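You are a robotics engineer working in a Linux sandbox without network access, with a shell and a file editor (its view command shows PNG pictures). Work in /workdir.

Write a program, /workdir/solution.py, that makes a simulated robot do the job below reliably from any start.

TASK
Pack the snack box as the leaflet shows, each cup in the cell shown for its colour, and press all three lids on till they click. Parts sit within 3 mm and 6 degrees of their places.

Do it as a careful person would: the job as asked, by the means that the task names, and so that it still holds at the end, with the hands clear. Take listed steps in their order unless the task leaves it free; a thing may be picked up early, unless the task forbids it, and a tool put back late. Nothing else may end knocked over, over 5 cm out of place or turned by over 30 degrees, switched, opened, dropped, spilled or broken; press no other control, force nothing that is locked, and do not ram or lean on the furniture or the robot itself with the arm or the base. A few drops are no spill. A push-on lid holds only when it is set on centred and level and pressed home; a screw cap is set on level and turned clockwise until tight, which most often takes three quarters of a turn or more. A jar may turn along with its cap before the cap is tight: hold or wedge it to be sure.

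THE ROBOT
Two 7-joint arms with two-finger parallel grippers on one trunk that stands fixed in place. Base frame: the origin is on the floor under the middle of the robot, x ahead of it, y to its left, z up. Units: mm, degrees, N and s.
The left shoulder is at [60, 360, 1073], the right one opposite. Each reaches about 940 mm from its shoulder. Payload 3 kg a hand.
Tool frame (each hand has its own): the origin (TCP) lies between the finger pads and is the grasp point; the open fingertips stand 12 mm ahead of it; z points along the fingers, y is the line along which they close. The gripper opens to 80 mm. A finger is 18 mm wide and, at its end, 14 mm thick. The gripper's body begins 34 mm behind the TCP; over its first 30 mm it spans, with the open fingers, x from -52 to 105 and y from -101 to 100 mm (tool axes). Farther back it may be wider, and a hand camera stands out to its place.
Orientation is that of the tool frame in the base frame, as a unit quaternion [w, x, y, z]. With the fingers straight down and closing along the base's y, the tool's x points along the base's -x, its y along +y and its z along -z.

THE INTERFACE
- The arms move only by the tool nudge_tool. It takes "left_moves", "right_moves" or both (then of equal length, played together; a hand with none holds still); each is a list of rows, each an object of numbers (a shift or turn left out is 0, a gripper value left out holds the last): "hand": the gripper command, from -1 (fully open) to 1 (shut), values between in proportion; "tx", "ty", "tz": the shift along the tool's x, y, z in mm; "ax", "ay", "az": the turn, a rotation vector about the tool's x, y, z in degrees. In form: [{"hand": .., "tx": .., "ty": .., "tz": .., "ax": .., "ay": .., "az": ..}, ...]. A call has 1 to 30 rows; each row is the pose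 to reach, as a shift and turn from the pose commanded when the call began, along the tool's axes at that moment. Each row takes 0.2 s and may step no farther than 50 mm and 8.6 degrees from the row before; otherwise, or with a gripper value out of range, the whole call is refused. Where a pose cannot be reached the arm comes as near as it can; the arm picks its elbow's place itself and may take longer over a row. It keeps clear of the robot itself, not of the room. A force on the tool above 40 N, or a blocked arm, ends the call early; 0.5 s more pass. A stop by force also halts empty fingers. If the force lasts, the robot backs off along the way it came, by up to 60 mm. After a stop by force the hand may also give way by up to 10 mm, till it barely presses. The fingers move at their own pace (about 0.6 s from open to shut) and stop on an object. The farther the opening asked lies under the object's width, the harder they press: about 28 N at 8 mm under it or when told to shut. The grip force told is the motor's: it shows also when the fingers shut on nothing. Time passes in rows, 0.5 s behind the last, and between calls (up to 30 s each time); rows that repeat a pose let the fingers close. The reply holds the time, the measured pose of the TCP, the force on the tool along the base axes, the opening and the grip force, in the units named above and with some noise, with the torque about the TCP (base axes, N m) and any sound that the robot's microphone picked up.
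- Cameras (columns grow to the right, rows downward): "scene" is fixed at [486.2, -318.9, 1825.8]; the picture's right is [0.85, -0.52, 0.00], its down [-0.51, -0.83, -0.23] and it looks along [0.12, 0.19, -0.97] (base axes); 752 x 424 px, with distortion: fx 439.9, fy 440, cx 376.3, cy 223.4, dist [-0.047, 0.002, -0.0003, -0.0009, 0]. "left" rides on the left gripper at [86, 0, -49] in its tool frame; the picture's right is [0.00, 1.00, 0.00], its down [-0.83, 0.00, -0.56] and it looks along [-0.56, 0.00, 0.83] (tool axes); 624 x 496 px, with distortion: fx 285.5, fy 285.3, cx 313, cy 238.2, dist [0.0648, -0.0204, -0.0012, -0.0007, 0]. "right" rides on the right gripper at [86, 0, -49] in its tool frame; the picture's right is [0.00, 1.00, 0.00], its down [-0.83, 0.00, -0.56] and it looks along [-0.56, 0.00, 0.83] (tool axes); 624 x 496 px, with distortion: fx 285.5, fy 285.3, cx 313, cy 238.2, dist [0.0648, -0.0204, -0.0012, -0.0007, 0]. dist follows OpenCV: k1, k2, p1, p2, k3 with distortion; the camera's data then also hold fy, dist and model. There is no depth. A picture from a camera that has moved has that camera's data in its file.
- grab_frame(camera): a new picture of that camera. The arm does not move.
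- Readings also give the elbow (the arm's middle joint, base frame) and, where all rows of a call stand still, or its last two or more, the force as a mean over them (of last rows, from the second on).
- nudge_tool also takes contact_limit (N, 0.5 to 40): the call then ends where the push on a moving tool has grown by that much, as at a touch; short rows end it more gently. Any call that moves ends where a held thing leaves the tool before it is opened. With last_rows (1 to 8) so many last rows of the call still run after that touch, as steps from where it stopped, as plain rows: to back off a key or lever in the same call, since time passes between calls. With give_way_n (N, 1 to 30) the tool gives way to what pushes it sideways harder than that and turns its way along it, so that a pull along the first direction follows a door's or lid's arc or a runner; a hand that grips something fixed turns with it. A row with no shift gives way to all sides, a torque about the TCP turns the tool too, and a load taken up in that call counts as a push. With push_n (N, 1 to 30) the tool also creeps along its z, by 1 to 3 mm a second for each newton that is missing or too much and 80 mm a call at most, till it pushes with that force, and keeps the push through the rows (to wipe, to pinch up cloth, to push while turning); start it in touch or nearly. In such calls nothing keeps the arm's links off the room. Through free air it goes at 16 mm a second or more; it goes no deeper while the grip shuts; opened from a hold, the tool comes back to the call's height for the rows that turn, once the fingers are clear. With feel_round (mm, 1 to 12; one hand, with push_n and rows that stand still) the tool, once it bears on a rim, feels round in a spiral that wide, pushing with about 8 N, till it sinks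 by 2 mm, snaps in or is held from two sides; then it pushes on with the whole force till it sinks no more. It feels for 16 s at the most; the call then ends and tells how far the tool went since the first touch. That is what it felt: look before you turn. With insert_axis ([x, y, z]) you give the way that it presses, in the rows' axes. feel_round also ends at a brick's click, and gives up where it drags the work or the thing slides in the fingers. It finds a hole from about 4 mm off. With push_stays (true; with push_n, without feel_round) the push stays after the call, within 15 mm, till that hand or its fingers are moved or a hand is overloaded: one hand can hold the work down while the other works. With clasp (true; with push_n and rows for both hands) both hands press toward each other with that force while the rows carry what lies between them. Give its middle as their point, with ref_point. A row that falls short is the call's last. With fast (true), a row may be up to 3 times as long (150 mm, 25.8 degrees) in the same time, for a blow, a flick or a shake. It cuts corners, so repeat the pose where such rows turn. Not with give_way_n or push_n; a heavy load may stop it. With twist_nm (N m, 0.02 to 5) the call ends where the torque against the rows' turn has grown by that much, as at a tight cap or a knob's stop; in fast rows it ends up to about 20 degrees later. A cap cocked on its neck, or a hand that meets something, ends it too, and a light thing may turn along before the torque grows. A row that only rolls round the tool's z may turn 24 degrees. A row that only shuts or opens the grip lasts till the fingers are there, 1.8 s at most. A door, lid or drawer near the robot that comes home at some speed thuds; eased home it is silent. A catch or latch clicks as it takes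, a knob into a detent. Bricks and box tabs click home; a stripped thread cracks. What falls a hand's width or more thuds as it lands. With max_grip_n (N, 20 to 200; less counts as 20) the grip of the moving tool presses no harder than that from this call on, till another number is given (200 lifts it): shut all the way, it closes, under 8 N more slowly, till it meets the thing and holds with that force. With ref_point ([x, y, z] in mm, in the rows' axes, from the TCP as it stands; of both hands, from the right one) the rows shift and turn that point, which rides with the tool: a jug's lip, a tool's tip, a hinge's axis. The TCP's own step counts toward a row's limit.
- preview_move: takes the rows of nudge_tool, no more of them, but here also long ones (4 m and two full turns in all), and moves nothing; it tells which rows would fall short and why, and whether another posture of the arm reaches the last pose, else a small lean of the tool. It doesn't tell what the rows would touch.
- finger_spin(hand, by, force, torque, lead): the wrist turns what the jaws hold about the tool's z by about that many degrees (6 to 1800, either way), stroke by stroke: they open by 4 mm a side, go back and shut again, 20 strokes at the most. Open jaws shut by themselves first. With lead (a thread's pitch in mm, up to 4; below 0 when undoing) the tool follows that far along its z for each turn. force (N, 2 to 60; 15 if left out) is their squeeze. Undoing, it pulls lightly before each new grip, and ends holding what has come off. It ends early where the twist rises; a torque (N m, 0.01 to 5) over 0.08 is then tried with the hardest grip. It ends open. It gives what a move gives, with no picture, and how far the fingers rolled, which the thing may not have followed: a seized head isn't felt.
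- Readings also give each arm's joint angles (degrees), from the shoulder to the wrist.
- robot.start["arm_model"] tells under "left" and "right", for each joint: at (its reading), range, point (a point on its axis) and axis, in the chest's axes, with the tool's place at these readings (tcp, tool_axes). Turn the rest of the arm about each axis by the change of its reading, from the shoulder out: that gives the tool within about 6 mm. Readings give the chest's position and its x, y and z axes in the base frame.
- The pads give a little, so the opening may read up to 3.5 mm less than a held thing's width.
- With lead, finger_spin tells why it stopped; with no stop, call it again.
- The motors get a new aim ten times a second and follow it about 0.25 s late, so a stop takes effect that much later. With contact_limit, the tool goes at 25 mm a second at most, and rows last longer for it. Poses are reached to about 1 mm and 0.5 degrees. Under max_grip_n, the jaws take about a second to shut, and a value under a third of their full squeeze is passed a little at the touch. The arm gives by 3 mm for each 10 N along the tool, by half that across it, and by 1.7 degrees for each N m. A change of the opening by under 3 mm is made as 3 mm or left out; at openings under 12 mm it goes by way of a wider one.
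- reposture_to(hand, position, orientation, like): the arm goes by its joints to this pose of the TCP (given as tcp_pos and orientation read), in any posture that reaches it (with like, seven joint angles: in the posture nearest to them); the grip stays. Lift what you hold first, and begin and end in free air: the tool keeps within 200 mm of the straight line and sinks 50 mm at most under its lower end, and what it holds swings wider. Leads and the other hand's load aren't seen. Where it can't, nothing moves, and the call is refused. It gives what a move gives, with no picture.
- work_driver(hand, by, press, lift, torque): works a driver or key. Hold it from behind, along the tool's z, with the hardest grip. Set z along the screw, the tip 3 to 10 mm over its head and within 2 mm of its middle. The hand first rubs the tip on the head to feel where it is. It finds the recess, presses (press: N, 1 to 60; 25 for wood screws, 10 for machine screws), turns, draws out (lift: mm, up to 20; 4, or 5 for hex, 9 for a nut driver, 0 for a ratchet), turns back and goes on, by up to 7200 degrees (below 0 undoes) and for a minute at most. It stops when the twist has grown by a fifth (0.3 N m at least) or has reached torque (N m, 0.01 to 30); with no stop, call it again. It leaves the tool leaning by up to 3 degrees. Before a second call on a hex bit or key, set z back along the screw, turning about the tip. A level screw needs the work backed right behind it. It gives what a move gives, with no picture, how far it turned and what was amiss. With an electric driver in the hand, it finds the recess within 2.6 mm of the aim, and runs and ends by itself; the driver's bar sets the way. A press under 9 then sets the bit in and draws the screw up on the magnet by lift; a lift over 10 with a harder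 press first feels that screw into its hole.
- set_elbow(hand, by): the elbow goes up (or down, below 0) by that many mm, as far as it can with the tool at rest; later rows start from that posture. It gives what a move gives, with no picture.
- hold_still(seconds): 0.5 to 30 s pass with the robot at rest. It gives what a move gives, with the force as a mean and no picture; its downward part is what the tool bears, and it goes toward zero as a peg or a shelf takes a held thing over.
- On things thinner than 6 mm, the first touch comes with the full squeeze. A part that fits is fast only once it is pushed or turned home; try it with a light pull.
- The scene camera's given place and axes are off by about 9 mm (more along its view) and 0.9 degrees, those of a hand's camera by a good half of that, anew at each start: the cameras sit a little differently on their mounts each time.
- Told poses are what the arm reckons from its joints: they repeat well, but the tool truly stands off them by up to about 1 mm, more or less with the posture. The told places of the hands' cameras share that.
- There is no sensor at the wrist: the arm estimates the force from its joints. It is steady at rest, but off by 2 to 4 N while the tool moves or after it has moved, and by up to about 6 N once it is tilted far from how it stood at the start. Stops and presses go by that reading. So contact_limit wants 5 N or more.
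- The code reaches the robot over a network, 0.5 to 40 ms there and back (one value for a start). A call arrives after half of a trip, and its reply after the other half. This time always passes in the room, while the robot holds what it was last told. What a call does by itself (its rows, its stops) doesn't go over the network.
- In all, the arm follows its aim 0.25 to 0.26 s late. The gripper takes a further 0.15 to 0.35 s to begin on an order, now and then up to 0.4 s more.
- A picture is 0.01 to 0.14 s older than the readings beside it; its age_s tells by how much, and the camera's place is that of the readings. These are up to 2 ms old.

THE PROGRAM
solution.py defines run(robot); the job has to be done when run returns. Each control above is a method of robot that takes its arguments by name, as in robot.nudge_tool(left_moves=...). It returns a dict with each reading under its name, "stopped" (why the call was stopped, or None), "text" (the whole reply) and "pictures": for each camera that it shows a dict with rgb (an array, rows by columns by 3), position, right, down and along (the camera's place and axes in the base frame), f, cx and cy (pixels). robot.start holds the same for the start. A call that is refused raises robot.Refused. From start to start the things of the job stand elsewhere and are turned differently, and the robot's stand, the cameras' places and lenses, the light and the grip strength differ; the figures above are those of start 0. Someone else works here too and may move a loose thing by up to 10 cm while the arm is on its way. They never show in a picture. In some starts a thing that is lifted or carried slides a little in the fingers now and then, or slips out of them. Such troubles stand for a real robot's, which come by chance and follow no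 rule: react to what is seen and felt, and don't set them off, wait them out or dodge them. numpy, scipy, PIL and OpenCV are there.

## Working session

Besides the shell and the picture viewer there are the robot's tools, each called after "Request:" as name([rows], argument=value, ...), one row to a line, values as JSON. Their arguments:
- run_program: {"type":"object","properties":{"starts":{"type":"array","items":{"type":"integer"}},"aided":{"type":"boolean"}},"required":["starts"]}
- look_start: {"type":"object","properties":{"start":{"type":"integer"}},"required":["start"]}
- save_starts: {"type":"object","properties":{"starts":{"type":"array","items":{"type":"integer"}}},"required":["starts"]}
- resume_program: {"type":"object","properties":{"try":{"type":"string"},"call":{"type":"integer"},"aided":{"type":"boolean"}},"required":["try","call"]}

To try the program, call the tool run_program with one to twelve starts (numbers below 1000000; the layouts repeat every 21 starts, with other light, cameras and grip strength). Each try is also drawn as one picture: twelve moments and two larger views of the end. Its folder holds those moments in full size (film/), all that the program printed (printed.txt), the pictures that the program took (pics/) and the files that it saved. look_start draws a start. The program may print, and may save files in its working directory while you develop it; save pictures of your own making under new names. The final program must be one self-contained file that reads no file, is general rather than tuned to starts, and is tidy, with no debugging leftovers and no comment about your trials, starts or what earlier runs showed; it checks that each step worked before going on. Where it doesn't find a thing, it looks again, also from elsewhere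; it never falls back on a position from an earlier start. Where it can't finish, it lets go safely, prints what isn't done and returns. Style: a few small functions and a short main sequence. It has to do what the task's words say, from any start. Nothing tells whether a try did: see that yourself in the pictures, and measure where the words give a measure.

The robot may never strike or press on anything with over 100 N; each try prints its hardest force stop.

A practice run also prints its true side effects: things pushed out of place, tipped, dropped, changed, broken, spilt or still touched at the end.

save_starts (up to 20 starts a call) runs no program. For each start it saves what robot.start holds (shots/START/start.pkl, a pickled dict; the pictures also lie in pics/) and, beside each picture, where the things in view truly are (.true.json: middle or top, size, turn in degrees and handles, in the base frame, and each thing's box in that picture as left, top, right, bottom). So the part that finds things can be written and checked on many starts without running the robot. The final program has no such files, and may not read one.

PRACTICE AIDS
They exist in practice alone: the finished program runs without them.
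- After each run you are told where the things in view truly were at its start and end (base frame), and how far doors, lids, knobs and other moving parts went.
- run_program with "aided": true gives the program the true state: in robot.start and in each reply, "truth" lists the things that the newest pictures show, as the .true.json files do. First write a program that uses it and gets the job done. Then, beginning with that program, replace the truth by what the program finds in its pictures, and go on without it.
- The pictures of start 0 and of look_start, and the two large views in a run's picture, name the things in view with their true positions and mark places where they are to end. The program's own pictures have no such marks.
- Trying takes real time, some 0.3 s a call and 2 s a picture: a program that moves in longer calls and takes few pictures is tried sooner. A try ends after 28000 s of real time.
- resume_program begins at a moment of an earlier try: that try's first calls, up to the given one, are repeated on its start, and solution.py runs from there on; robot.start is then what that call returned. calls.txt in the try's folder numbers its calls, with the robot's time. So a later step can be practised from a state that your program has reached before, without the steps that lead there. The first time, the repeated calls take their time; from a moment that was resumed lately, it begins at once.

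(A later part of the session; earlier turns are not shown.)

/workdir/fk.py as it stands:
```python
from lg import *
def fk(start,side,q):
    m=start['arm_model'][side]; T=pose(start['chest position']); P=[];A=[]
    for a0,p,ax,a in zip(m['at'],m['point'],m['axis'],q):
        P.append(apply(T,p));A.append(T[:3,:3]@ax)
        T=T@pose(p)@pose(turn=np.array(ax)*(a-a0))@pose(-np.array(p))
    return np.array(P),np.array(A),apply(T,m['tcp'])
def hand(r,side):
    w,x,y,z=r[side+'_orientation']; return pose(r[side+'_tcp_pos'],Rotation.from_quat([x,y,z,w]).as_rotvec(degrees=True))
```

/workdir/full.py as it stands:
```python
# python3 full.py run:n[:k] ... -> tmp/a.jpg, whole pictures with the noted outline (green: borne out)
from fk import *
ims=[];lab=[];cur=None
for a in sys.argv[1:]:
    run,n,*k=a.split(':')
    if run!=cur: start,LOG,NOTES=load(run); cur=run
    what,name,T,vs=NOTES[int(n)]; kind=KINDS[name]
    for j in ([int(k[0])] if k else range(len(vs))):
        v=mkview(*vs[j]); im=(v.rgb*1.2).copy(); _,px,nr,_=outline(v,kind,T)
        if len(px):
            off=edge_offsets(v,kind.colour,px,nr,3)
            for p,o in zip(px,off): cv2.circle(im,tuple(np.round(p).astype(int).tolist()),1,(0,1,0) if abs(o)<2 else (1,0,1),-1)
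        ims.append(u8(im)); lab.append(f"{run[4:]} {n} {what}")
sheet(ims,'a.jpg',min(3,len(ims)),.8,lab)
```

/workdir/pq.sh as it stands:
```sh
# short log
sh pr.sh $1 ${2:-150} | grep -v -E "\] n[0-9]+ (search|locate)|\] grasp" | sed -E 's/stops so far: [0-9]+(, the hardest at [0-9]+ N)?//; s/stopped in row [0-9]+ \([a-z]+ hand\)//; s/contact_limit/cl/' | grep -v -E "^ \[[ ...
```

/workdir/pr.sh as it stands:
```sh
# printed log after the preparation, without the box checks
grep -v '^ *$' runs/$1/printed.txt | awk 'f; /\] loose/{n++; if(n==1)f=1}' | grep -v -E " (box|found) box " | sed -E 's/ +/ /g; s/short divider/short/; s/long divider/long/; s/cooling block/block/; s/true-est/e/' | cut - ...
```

```bash
cd /workdir && L() { echo 021_start$1:$(grep -E "\] n[0-9]+ stray" runs/021_start$1/printed.txt | tail -1 | sed -E 's/.* n([0-9]+) .*/\1/'):1; }; python3 full.py $(L 23) $(L 24) $(L 26) $(L 27) $(L 28) $(L 31)
```

```text
(no output)
```

View /workdir/tmp/a.jpg

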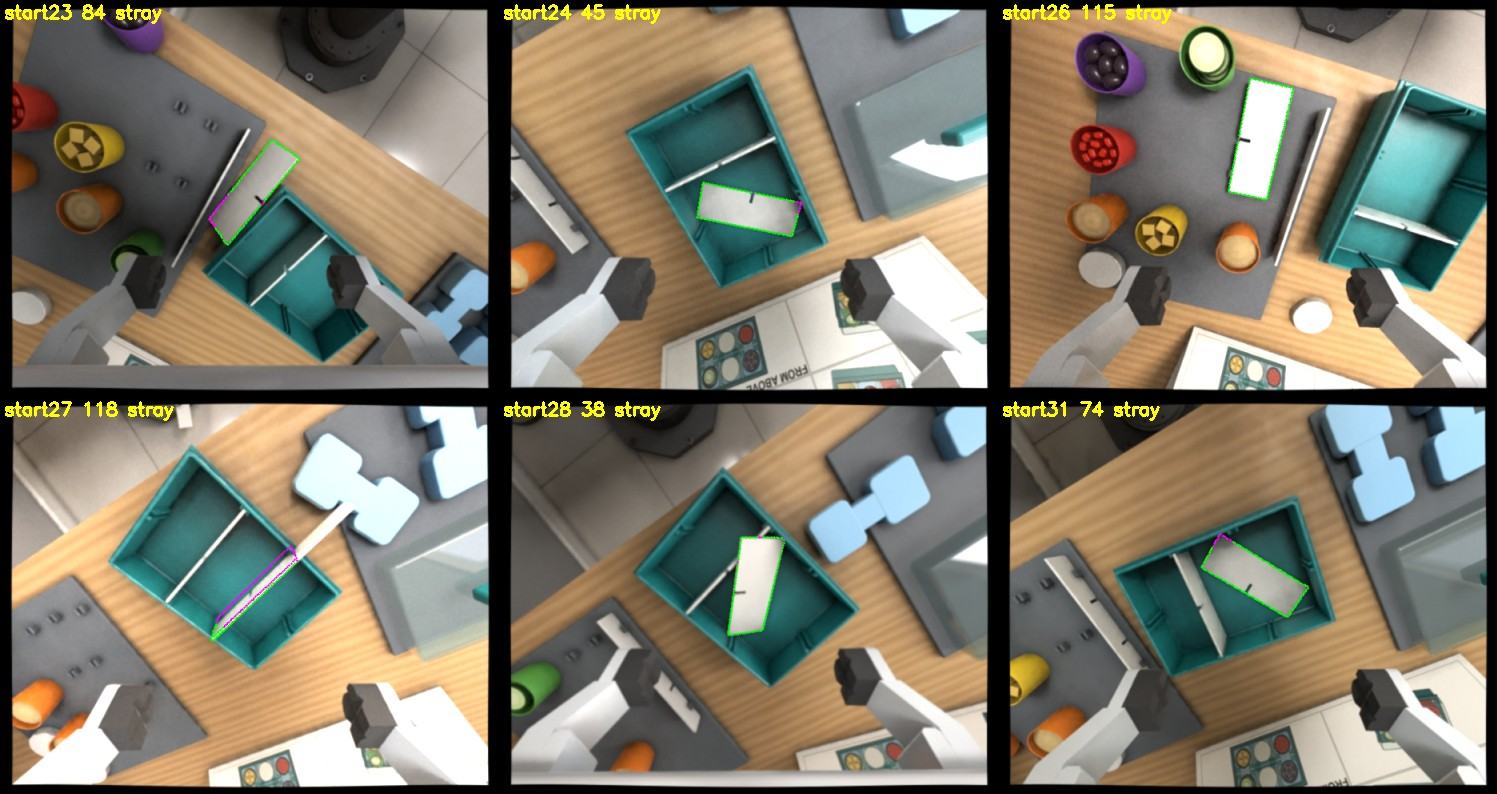

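```bash
cd /workdir && sh pr.sh 021_start23 170 | grep -E "locate|pick" | tail -4 | cut -c1-170; sh pq.sh 021_start26 190 | sed -n '/TEST/,$p' | grep -v -E "after|short by|cpu|Stopped" | head -24 | cut -c1-190;  sh pq.sh 021_start31 190 | grep -B5 -m2 "missed" | cut -c1-150
```

```text
[224] n72 locate short (562.1,-83.9,744.9) y-12.4 t41.4 sup [0.42] off [-0.5 -0.3 -0.2 -0.1 0.3 -0.3] | e [0.5 0.1 0.1] y-9.0 t41
[234] n77 locate short (562.2,-83.2,743.9) y-12.3 t41.7 sup [0.43] off [-0.5 0.1 0.2 -0.1 0.1 -0.1] | e [ 0.5 -0.7 1.1] y-9.0 t41
[244] n82 locate short (562.2,-83.7,744.8) y-12.3 t41.4 sup [0.39] off [-0.3 -0.1 -0. -0. 0.2 -0.2] | e [ 0.4 -0.1 0.2] y-9.0 t41
[254] n87 locate short (561.4,-84.2,744.8) y-13.1 t41.4 sup [0.47] off [-1.4 -0.6 -0.4 -0.1 0.6 -0.6] | e [1.1 0.4 0.2] y-9.0 t41
short: TEST drop at row 3/5+14
[99] n14 stray short (651.7,-159.0,757.1) y0.5 t60.7 sup [1.0, 1.0, 1.0] | e [ 0.1 -1. 0.2] y0.0 t62
[105] n18 pick short (653.6,-204.1,747.2) y0.1 t0.0 sup [0.56, 1.0] | e [0.4 0.1 0.8] y0.0 t6
 [118] right t202.2 {'cl': 7} [693.4, 1.9, 790.3] F [-0.9, 0.0, 0.3] open 2.5 43.1  TOUCH
short: it is no longer where it was
[134] n24 stray short (651.5,-160.3,759.3) y-28.4 t90.0 sup [0.99, 1.0, 0.99] | e [ 0.3 -1.7 -0.3] y0.0 t90
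[138] handover 7.2 [1, 1, 1] [56. 9. 24.] [-18. 0. 42.] [0. 0. 0.] [560. 1. 930.]
[141] n28 pick short (651.6,-160.1,758.9) y75.0 t90.0 sup [0.98, 0.44] | e [ 0.1 -1.9 0.1] y0.0 t90
[148] n29 lifted short (651.7,-160.2,870.0) y20.7 t89.8 sup [0.94] off [ 0.3 1.4 -0.1 -0.2 0.4 0. ] | e [-0.1 -1.8 -0.1] y1.0 t90
 [149] right t265.1 {} [526.8, 19.3, 976.2] F [1.4, -0.6, 0.5] open 47.1 34.9 the right forearm leant on something, up to 40 N / hardest press of base, trunk or arm so far: 31 N / stopped in
short: : the arm was blocked; the commanded pose is now the measured one
 [150] right t269.9 {} [672.6, -143.0, 863.0] F [-2.1, 2.1, 0.9] open 47.1 34.7 hardest press of base, trunk or arm so far: 31 N
 [151] right t271.6 {} [707.6, -183.3, 835.0] F [-1.4, -1.4, -1.1] open 47.1 34.8 hardest press of base, trunk or arm so far: 31 N
 [152] right t272.8 {} [707.4, -183.7, 807.5] F [-0.7, -1.3, -1.3] open 47.1 34.7 hardest press of base, trunk or arm so far: 31 N
 [154] right t277.0 {'cl': 7} [707.3, -183.4, 767.6] F [-0.8, -1.1, -0.6] open 47.1 34.5 hardest press of base, trunk or arm so far: 31 N /  TOUCH
 [155] right t278.4 {} [707.3, -183.4, 767.5] F [-2.3, -1.5, -1.1] open 57.1 0.1 hardest press of base, trunk or arm so far: 31 N
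 [156] right t279.9 {} [720.8, -183.2, 815.6] F [-1.0, -0.4, 1.1] open 57.1 0.1 hardest press of base, trunk or arm so far: 31 N
 [157] right t280.9 {} [720.6, -183.4, 835.7] F [-0.4, -0.1, -0.5] open 57.1 0.1 hardest press of base, trunk or arm so far: 31 N
 [158] right t282.4 {} [720.6, -183.4, 835.9] F [-0.5, 0.9, 0.3] open 80.0 0.1 hardest press of base, trunk or arm so far: 31 N
 [159] right t284.4 {} [704.2, -174.6, 953.7] F [0.5, 0.0, 2.2] open 80.0 0.0 hardest press of base, trunk or arm so far: 31 N
 [161] right t286.6 {} [698.8, -180.5, 953.6] F [-2.6, -1.3, 0.6] open 80.0 0.0 hardest press of base, trunk or arm so far: 31 N
 [163] right t289.0 {} [700.7, -189.1, 953.8] F [-0.2, -0.1, 1.1] open 80.0 0.0 hardest press of base, trunk or arm so far: 31 N
[165] n31 stray short (650.7,-160.7,759.3) y-37.2 t90.0 sup [0.99, 0.99, 0.99] | e [ 1. -1.3 -0.3] y1.0 t90
 [165] right t299.4 {} [654.4, 20.1, 924.5] F [-1.0, -1.8, 1.5] open 80.0 0.1 hardest press of base, trunk or arm so far: 31 N
 [129] right t223.2 {'cl': 6} [555.0, -141.6, 787.5] F [-0.2, 0.4, 0.4] open 0.0 26.7  TOUCH
short: it had to be drawn clear first
[143] n24 stray short (550.2,-167.9,757.5) y1.9 t66.0 sup [1.0, 1.0, 1.0] | e [-0.4 1. 0.7] y2.0 t66
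[147] handover 17.8 [1, 1, 1] [56. 2. 23.] [-35. 0. 42.] [0. 0. 0.] [560. 45. 930.]
[151] n28 pick short (549.6,-167.3,759.7) y1.7 t66.7 sup [0.99, 0.75] | e [ 0.1 0.3 -1.2] y2.0 t66
short: the fingers missed it
[167] n30 stray short (550.0,-165.8,757.3) y1.6 t64.4 sup [1.0, 1.0, 1.0] | e [-0.4 1.2 0.3] y2.0 t64
[171] handover 62.3 [1, 1, 3] [56. 2. 23.] [-35. 0. 42.] [0. 0. 0.] [560. 45. 930.]
[176] n34 pick short (550.5,-165.4,758.5) y2.0 t65.0 sup [0.99, 0.86] | e [-0.8 0.7 -0.6] y2.0 t64
short: the fingers missed it
```

```bash
cd /workdir && ls && wc -l src/*.py && cat mk.sh && cat src/1_parts.py src/2_vision.py
```

```text
ba.py
base.py
boxdim.py
cl.py
colstat.py
dev.py
dims.py
drop.txt
ed.py
el.py
ev.py
ex1.py
ex2.py
fk.py
full.py
hov.py
hov2.py
inh.py
lg.py
meas.py
mk.sh
mont.py
mv.py
offl.py
pics
pq.sh
pr.sh
pt.sh
pu.sh
rel.py
runs
shots
show.py
solution.py
src
src_bak_018
start0
t1.py
t10.py
t11.py
t12.py
t13.py
t14.py
t15.py
t16.py
t16b.py
t17.py
t18.py
t19.py
t2.py
t20.py
t21.py
t22.py
t23.py
t24.py
t25.py
t26.py
t27.py
t3.py
t4.py
t5.py
t6.py
t7.py
t8.py
t9.py
tmp
vis0.py
  168 src/1_parts.py
  284 src/2_vision.py
  165 src/3_arm.py
  182 src/4_table.py
  189 src/5_grasp.py
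  390 src/6_job.py
    2 src/8_conf.py
   52 src/9_dev.py
 1432 total
# sh mk.sh [python lines for the test harness] [harness file]
cd /workdir; python3 - "$1" "$2" <<'P'
import sys
t=sys.argv[1]+'\n'+(open(sys.argv[2]).read() if sys.argv[2] else '')
open('src/8_conf.py','w').write('\nDEV = '+repr(t)+'\n')
P
cat src/[1-9]*.py > solution.py; python3 -c "import runpy; runpy.run_path('solution.py')"
"""Pack the snack box in the leaflet's order, guided by the two hand cameras.

Poses are 4x4 matrices in mm. A part's origin is the middle of its foot, x its long side.
"""
from contextlib import suppress
from dataclasses import dataclass
from functools import cache
from itertools import product

import cv2
import numpy as np
from numpy.linalg import inv, norm
from scipy.spatial.transform import Rotation


class Trouble(Exception):
    """A step did not work out; point is where its part may be looked for."""

    def __init__(self, text, point=None):
        super().__init__(text)
        self.point = point


class Lost(Exception):
    """The job cannot go on."""


# ---------------------------------------------------------------- geometry

def pose(shift=(0, 0, 0), turn=(0, 0, 0)):
    T = np.eye(4)
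    T[:3, :3], T[:3, 3] = Rotation.from_rotvec(turn, degrees=True).as_matrix(), shift
    return T


def flat(x, y, z, yaw=0):
    return pose((x, y, z), (0, 0, yaw))


def down(point, yaw, pitch=0):
    """Fingers down with the camera looking toward yaw; pitch raises the camera's side."""
    return flat(*point, yaw) @ pose(turn=(0, 180 + pitch, 0))


def raised(T, by):
    return pose((0, 0, by)) @ T


def backed(T, by):
    return T @ pose((0, 0, -by))


def apply(T, points):
    return np.asarray(points, float) @ T[:3, :3].T + T[:3, 3]


def screw(T):
    """Shift and rotation vector of a pose."""
    return np.r_[T[:3, 3], Rotation.from_matrix(T[:3, :3]).as_rotvec(degrees=True)]


def gap(A, B):
    """How far two poses lie apart, a degree counting as a millimetre."""
    return norm(screw(inv(A) @ B))


def heading(T):
    return np.degrees(np.arctan2(-T[0, 1], T[1, 1]))


def tilt(T):
    return np.degrees(np.arccos(np.clip(T[2, 2], -1, 1)))


def azimuth(vector):
    return np.degrees(np.arctan2(vector[1], vector[0]))


def wrap(angle, middle=0):
    return (angle - middle + 180) % 360 - 180 + middle


def unit(vector):
    return vector / norm(vector)


def slab(length, width, z0, z1, radius=0.0, x=0.0, y=0.0, taper=0.0):
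    """Corners of a prism with rounded upright edges, its foot narrower by taper."""
    a = np.radians(np.add.outer([0, 90, 180, 270], np.linspace(0, 90, 2 + int(radius / 2.5))))
    hubs = np.array([[1, 1], [-1, 1], [-1, -1], [1, -1]]) * [length / 2 - radius, width / 2 - radius]
    rings = [(hubs[:, None] + [x, y] + r * np.dstack([np.cos(a), np.sin(a)])).reshape(-1, 2)
             for r in (radius - taper, radius)]
    return np.vstack([np.c_[ring, np.full(len(ring), z)] for ring, z in zip(rings, (z0, z1))])


# ---------------------------------------------------------------- the parts

TABLE, TRAY = 740.0, 8.0
RIM, FLOOR, DECK = 54.0, 4.0, 24.0  # above the box's foot: its rim, its floor, the blocks' top

WOOD = np.array([1.28, 1, .7])  # the table's red, green and blue in white light

# hue, half the hue range, least saturation
COLOURS = {"teal": (174, 22, .3), "blue": (200, 27, .125), "red": (2, 13, .55),
           "orange": (23, 10, .6), "yellow": (45, 13, .58), "green": (98, 32, .28),
           "purple": (276, 40, .22), "wood": (31, 14, .24)}

# pieces: convex outlines; width and tips: what the jaws close on, and how high they end
@dataclass(frozen=True, eq=False)
class Kind:
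    name: str
    colour: str
    pieces: list
    height: float
    width: float
    tips: float
    round: bool = False
    notches: tuple = ()

    @property
    def middle(self):
        return pose((0, 0, self.height / 2))

    @property
    def lying(self):
        return pose((0, 0, np.vstack(self.pieces)[:, 1].max()), (88, 0, 0)) @ inv(self.middle)

    @property
    def body(self):
        return self.pieces + [LID_DOME] * (self is LID)


def cup(name, colour):
    return Kind(name, colour, [slab(52, 52, 0, 43.6, 26, taper=3)], 44, 51, 33, True)


BOX = Kind("box", "teal", [slab(204, 138, 0, 53.2, 5), slab(213.8, 147.8, 40.2, 43.4)], 50, 3, 45.5)
SHORT = Kind("short divider", "white", [slab(130, 3, 0, 48)], 48, 3, 30, notches=[(0, 0, 42)])
LONG = Kind("long divider", "white", [slab(196, 3, 0, 27.5)], 27.5, 3, 9, notches=[(33, 0, 6), (-33, 0, 6)])
BLOCK = Kind("cooling block", "blue", [slab(50, 58, 0, 18.3, 9, x) for x in (38, -38)]
             + [slab(60, 29.7, 0, 18.3)], 20, 30, 10)
OLIVE, CHEESE = cup("olive cup", "purple"), cup("cheese cup", "yellow")
CUCUMBER, PEPPER = cup("cucumber cup", "green"), cup("pepper cup", "red")
POT = cup("hummus pot", "orange")
DIP_LID = Kind("dip lid", "white", [slab(57.6, 57.6, 0, 11.5, 28.8)], 12, 58, 2, True)
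LID = Kind("box lid", "teal", [slab(70.5, 15.7, 39, 58.3, 2.5)], 60, 15.7, 43)
LID_DOME = slab(213, 147, 0, 40, 5)
DIVIDERS, CUPS, LIDS = (SHORT, LONG), (OLIVE, CHEESE, CUCUMBER, PEPPER, POT), (DIP_LID, LID)


def centre(kind, T):
    return (T @ kind.middle)[:3, 3]


def fallen(kind, T):
    return tilt(T) > 40 if kind in CUPS else kind in DIVIDERS and abs(T[2, 1]) > .5


@cache
def hand_pieces(opening):
    """The fingers, the gripper's body and its camera as blocks in the tool frame."""
    fingers = [slab(wide, thick, z0, z1, y=side * (opening / 2 + out))
               for side in (1, -1)
               for wide, thick, z0, z1, out in ((18, 14, -7, 12, 7), (20, 14, -16, -7, 13),
                                                (21, 18, -36, -16, 17.5))]
    return fingers + [slab(64, 202, -90, -35), slab(104, 50, -90, -48),
                      slab(45, 50, -80, -34, x=83)]


# ---------------------------------------------------------------- seeing

class View:
    """A hand camera picture, undistorted and white-balanced on the table, with the hand's pose for it."""

    def __init__(self, picture, arm):
        self.arm, self.hand = arm, arm.pose
        self.K = np.array([[picture["f"], 0, picture["cx"]],
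                           [0, picture.get("fy", picture["f"]), picture["cy"]], [0, 0, 1]])
        size = picture["rgb"].shape[1::-1]
        u, v = cv2.initUndistortRectifyMap(self.K, np.array(picture.get("dist", [0] * 5), float),
                                           None, self.K, size, cv2.CV_32FC1)
        rgb = cv2.remap(picture["rgb"].astype(np.float32) / 255, u, v, cv2.INTER_LINEAR)
        self.rgb, self.masks = cv2.GaussianBlur(rgb, (0, 0), .7), {}
        if arm.balance is None:
            wood = np.median(self.rgb[self.mask("wood") > .5], axis=0)
            arm.balance = np.clip(np.nan_to_num(WOOD * wood[1] / wood, nan=1), .85, 1.15).astype(np.float32)
        self.rgb, self.masks = self.rgb * arm.balance, {}
        self.open = ((u > 4) & (v > 4) & (u < size[0] - 5) & (v < size[1] - 5)).astype(np.float32)
        self.hide(hand_pieces(arm.opening)[:-2], self.hand, 8 if arm.calibrated else 40)

    def project(self, points, mount=None):
        camera = self.hand @ (self.arm.mount if mount is None else mount)
        rays = (points - camera[:3, 3]) @ camera[:3, :3] @ self.K.T
        return rays[..., :2] / np.maximum(rays[..., 2:], 1)

    def hide(self, pieces, T, margin=8):
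        """Leave out what these pieces cover."""
        for piece in pieces:
            if apply(inv(self.hand @ self.arm.mount) @ T, piece)[:, 2].max() > 0:
                hull = cv2.convexHull(np.clip(self.project(apply(T, piece)), -9e3, 9e3).astype(np.int32))
                cv2.fillConvexPoly(self.open, hull, 0)
                cv2.polylines(self.open, [hull], True, 0, margin)

    def mask(self, colour):
        """How well each pixel matches a colour, from 0 to 1."""
        if colour not in self.masks:
            hue, sat, value = cv2.split(cv2.cvtColor(self.rgb, cv2.COLOR_RGB2HSV))
            if colour == "white":
                fits = np.clip((self.paleness(value) - .5) / .4, 0, 1) * np.clip(3.5 - 10 * sat, 0, 1)
            else:
                middle, span, least = COLOURS[colour]
                fits = (np.clip(3 - 3 * abs(wrap(hue - middle)) / span, 0, 1)
                        * np.clip((sat - least) / .12 + .5, 0, 1))
            if colour == "blue":
                fits *= np.clip((self.paleness(value) - .2) / .25, 0, 1)
            self.masks[colour] = fits.astype(np.float32)
        return self.masks[colour]

    def paleness(self, value):
        """Each pixel's weakest channel against the brightness of the table."""
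        wood = value[self.mask("wood") > .9]
        return self.rgb.min(2) / np.median(wood if wood.size > 2000 else value)

    def overhead(self, colour, grid):
        """The colour's mask at these points of the room, NaN where they are not in sight."""
        pixels = self.project(grid)
        return np.where(sample(self.open, pixels) > .99, sample(self.mask(colour), pixels), np.nan)


def sample(image, pixels):
    return cv2.remap(image, np.clip(pixels, -9, 9e3).astype(np.float32), None, cv2.INTER_LINEAR)


def border(view, pieces, T, mount):
    """Points round the pieces' picture, their normals, and a pixel's distance outside it."""
    points, normals, lines = [], [], []
    for piece in pieces:
        pixels = np.clip(view.project(apply(T, piece), mount), -900, 1500)
        a = cv2.convexHull(pixels.astype(np.float32), returnPoints=False)[:, 0]
        b = np.roll(a, -1)
        length = norm(pixels[b] - pixels[a], axis=1) + 1e-9
        out = (pixels[b] - pixels[a])[:, ::-1] * [1, -1] / length[:, None]
        count = (length / 2.5 + .8).astype(int)
        side = np.repeat(range(len(a)), count)
        part = ((np.arange(len(side)) - (count.cumsum() - count)[side] + .5) / count[side])[:, None]
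        points.append(piece[a[side]] * (1 - part) + piece[b[side]] * part)
        normals.append(out[side])
        lines.append((out, (out * pixels[a]).sum(1)))

    def beyond(pixels):
        return np.min([(pixels @ out.T - offset).max(1) for out, offset in lines], axis=0)

    points, normals = np.vstack(points), np.vstack(normals)
    outer = beyond(view.project(apply(T, points), mount)) > -.1
    return points[outer], normals[outer], beyond


def outline(view, kind, T, reach=0, mount=None):
    """Points where the part's colour may end: its silhouette and, as shaded sides lose their
    colour, the edge of its top. Sides too narrow to tell the two apart are left out."""
    points, normals, beyond = border(view, kind.pieces, T, mount)
    outer = np.ones(len(points), bool)
    pixels = view.project(apply(T, points), mount)
    keep = points[:, 2] > 20  # the box's foot is lost in its shadow
    if kind is not BOX:
        rings = [piece.reshape(2, -1, 3)[int(T[2, 2] > -.7)] for piece in kind.pieces]
        top, top_normals, beyond_top = border(view, rings, T, mount)
        top_pixels = view.project(apply(T, top), mount)
        side = np.r_[beyond_top(pixels), -beyond(top_pixels)]
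        points, normals = np.vstack([points, top]), np.vstack([normals, top_normals])
        pixels, outer = np.vstack([pixels, top_pixels]), np.r_[outer, np.zeros(len(top), bool)]
        keep = (side > reach + 2) | outer & ((side < .7) | (reach == 0))
    if len(pixels):
        keep = keep & (sample(view.open, pixels[None])[0] > .99)
    return points[keep], pixels[keep], normals[keep], outer[keep]


def edge_offsets(view, colour, pixels, normals, reach):
    """How far out along each normal the colour ends; NaN where no such edge is near."""
    steps = np.arange(-reach - 3, reach + 3.1, .5)
    line = pixels[:, None] + steps[:, None] * normals[:, None]
    rgb, inside = sample(view.rgb, line), sample(view.mask(colour), line)
    own = (rgb * inside[..., None] ** 2).sum((0, 1)) + 1e-6
    own, ground = own / norm(own), rgb[:, 12:] / (norm(rgb[:, 12:], axis=2, keepdims=True) + 1e-6)
    apart = own - (.6 if colour == "white" else .97) * (ground @ own)[..., None] * ground
    change = ((rgb[:, 4:-8] - rgb[:, 8:-4]) * apart).sum(2).clip(0)
    ends = np.maximum(inside[:, :-12], inside[:, 3:-9]) - np.minimum(inside[:, 12:], inside[:, 9:-3])
    ends *= sample(view.open, line)[:, 6:-6]
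    steps, rows = steps[6:-6], np.arange(len(pixels))
    best = np.argmax(change * ends * np.exp(-.5 * (steps / reach) ** 2), axis=1).clip(1, len(steps) - 2)
    before, peak, after = (change[rows, best + k] for k in (-1, 0, 1))
    finer = np.clip((before - after) / np.minimum(2 * (before - 2 * peak + after), -1e-6), -1, 1)
    return np.where((ends[rows, best] > .25) & (peak > .004), steps[best] + finer / 2, np.nan)


def match(view, kind, T, reach, mount=None):
    """Outline points, their normals and the edge pixels found for them."""
    points, pixels, normals, _ = outline(view, kind, T, reach, mount)
    if not len(points):
        return points, normals, pixels
    offsets = edge_offsets(view, kind.colour, pixels, normals, reach)
    found = np.isfinite(offsets)
    return points[found], normals[found], (pixels + offsets[:, None] * normals)[found]


def evidence(view, kind, T):
    """How many outline points the picture bears out, and how many it should."""
    _, pixels, normals, outer = outline(view, kind, T)
    if outer.sum() < 20:
        return 0, 1
    return min(outer.sum(), np.sum(abs(edge_offsets(view, kind.colour, pixels, normals, 3)) < 2)), outer.sum()


def support(view, kind, T):
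    return np.divide(*evidence(view, kind, T))


def align(kind, views, model, spread, reaches):
    """Parameters that put the outline on the edges; model maps them to (pose, camera mount)."""
    x, spread = np.zeros(len(spread)), np.array(spread, float) + 1e-4
    for reach in reaches:
        T, mount = model(x)
        matches = [match(view, kind, T, reach, mount) for view in views]

        def misfit(x):
            T, mount = model(x)
            return np.concatenate([((view.project(apply(T, points), mount) - edges) * normals).sum(1)
                                   for view, (points, normals, edges) in zip(views, matches)])

        r = misfit(x)
        J = np.array([(misfit(x + step) - r) * 100 for step in np.eye(len(x)) / 100]).T
        move = np.zeros(len(x))
        for scale in (reach, reach / 2, reach / 3, reach / 3):
            weighted = J.T * .4 / (1 + ((r + J @ move) / scale) ** 2)
            move = -np.linalg.solve(weighted @ J + np.diag(spread ** -2), weighted @ r + x / spread ** 2)
        x = x + move
    return model(x)


def fit(kind, T, views, spread, reaches=(8, 5, 3, 2), about=None):
    """Refine a part's pose; spread is its freedom in shift and turn, in the frame about."""
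    about = T if about is None else about
    rest = inv(about) @ T
    return align(kind, views, lambda x: (about @ pose(x[:3], x[3:]) @ rest, None), spread, reaches)[0]


def levelled(kind, T):
    """The pose without such leans as are too slight to be told from none."""
    turn = np.degrees(np.cross(np.eye(3)[abs(T[2, :3]).argmax()], T[2, :3])) * np.sign(max(T[2, :3], key=abs))
    slight = 8 if T[2, 2] < -.9 else 2 if fallen(kind, T) else (10, 3, 3) if kind in DIVIDERS else 4
    return T @ kind.middle @ pose(turn=np.where(abs(turn) < slight, turn, 0)) @ inv(kind.middle)


def slid_along(kind, T, views):
    """Move a divider's pose along its length to where it covers the most white."""
    half, shifts = kind.pieces[0][:, 0].max(), np.arange(-64, 65)
    x, z = np.meshgrid(np.arange(-half - 64, half + 65), np.linspace(.8, 1, 5) * kind.height)
    white = np.nansum([view.overhead("white", apply(T, np.dstack([x, 0 * x, z]))) - .15 for view in views], (0, 1))
    score = np.convolve(white, np.ones(int(2 * half) + 1), "valid") - .15 * len(views) * abs(shifts)
    return T @ pose((shifts[score.argmax()], 0, 0))


def settle(kind, T, views, lean=10):
    """Refine the pose of a loose part; lean is how far the tilt of a tilted one may be off."""
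    if kind is BOX:
        return fit(kind, T, views, (20, 20, .3 if views[0].arm.calibrated else 15, 0, 0, 10), (16, 16, 8, 5, 3, 2))
    if tilt(T) < 4:
        lean = 1 if kind in DIVIDERS or kind is LID else 10
    spread = (10, 10, lean / 2, lean, lean, 0 if kind.round else 8)
    T = fit(kind, T, views, spread, (10, 8, 5, 3, 2), T @ kind.middle if kind.round else pose(centre(kind, T)))
    if kind in DIVIDERS and not fallen(kind, T):
        T = slid_along(kind, T, views)
        T = fit(kind, T, views, spread, (5, 3, 2), pose(centre(kind, T)))
    spread = (5, 5, lean / 4, 0, 0, 0 if kind.round else 3)
    return fit(kind, levelled(kind, T), views, spread, (5, 3, 2), pose(centre(kind, T)))


def stencil(kind, T, cell):
    """Weights that respond to the border of a part seen from above."""
    pieces = [apply(T, piece)[:, :2] for piece in kind.pieces]
    half = int((norm(np.vstack(pieces), axis=1).max() + 7) / cell)
    top = np.zeros((2 * half + 1,) * 2, np.uint8)
    for piece in pieces:
        cv2.fillConvexPoly(top, cv2.convexHull(((piece / cell + half) * 16).astype(np.int32)), 1, shift=4)
    band = cv2.getStructuringElement(cv2.MORPH_ELLIPSE, (7, 7))
    inner, outer = top - cv2.erode(top, band), cv2.dilate(top, band) - top
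    return (inner / inner.sum() - outer / outer.sum()).astype(np.float32)


def table_grid(middle, radius, cell, z):
    x, y = np.meshgrid(*(np.arange(m - radius, m + radius, cell) for m in middle[:2]))
    return np.dstack([x, y, np.full(x.shape, z)])


def candidates(kind, views, middle, radius, rest):
    """Rough poses at which the pictures suggest a part that rests like that."""
    cell, standing = 3 if kind is BOX else 1.5, tilt(rest) < 45
    grid = table_grid(middle, radius, cell, apply(rest, (0, 0, kind.height))[2])
    seen = np.array([view.overhead(kind.colour, grid) for view in views])
    top = (np.nansum(seen, 0) / np.isfinite(seen).sum(0).clip(1)).astype(np.float32)
    yaws = [0] if kind.round and standing else np.arange(-90, 90, 2 if kind.width < 5 and standing else 6)
    scores = np.array([cv2.filter2D(top, -1, stencil(kind, flat(0, 0, 0, yaw) @ rest, cell)) for yaw in yaws])
    score = scores.max(0)
    for _ in range(8):
        at = np.unravel_index(score.argmax(), score.shape)
        if score[at] < .15:
            break
        yield flat(*grid[at][:2], 0, yaws[scores[:, at[0], at[1]].argmax()]) @ rest
        score[norm(grid - grid[at], axis=2) < 25] = 0


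def belief(kind, T, views):
    shares = [support(view, kind, T) for view in views if in_sight(view, kind, T)] or [0]
    return np.mean(shares) / 2 + max(shares) / 2


def detect(kind, views, middle, radius, foot):
    """Poses at which the pictures show a part standing at about that height, each with its belief."""
    poses = [settle(kind, T, views) for T in candidates(kind, views, middle, radius, flat(0, 0, foot))]
    found = [(belief(kind, T, views), T) for T in poses if kind is BOX or abs(T[2, 3] - foot) < 14]
    return sorted([item for item in found if item[0] > .62], key=lambda item: -item[0])


def stray_poses(kind, views, middle, radius):
    """Poses that a part may have come to: standing or lying, on the table or on other things."""
    leaning = [pose(turn=(lean, 0, 0)) for lean in (-40, 40) if kind in DIVIDERS]
    for rest, ground in product([np.eye(4)] + [kind.lying] * (kind not in LIDS) + leaning, (4, 30, 56)):
        turns = [0] if kind not in CUPS else [0, 180] if tilt(rest) < 45 else [0, 90, 180, 270]
        for T, turn in product(candidates(kind, views, middle, radius, raised(rest, TABLE + ground)), turns):
            T = T @ kind.middle @ pose(turn=(0, turn, 0))
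            yield settle(kind, fit(kind, T @ inv(kind.middle), views, [15] * 6, (20, 14, 10, 6, 4), T), views)


def right_way_up(kind, T, views):
    """Of the two poses with this outline, the upright one, or for a fallen divider the one that has
    the notches where the pictures do."""
    def filled(T):
        return np.nansum([view.overhead("white", apply(T, [kind.notches])) for view in views])

    both = T, T @ pose((0, 0, kind.height), (180, 0, 0))
    return T if kind in CUPS else min(both, key=filled if kind.notches and tilt(T) > 20 else tilt)


def in_sight(view, kind, T):
    corners = view.project(apply(T, np.vstack(kind.pieces)))
    return sample(view.open, corners[None]).mean() > .45


def covers(kind, T, point, margin=15):
    """Whether a point lies in the part or just beside it."""
    half = (*np.vstack(kind.pieces).max(0)[:2], kind.height / 2)
    return np.all(abs(apply(inv(T @ kind.middle), point)) < np.add(half, margin))
```

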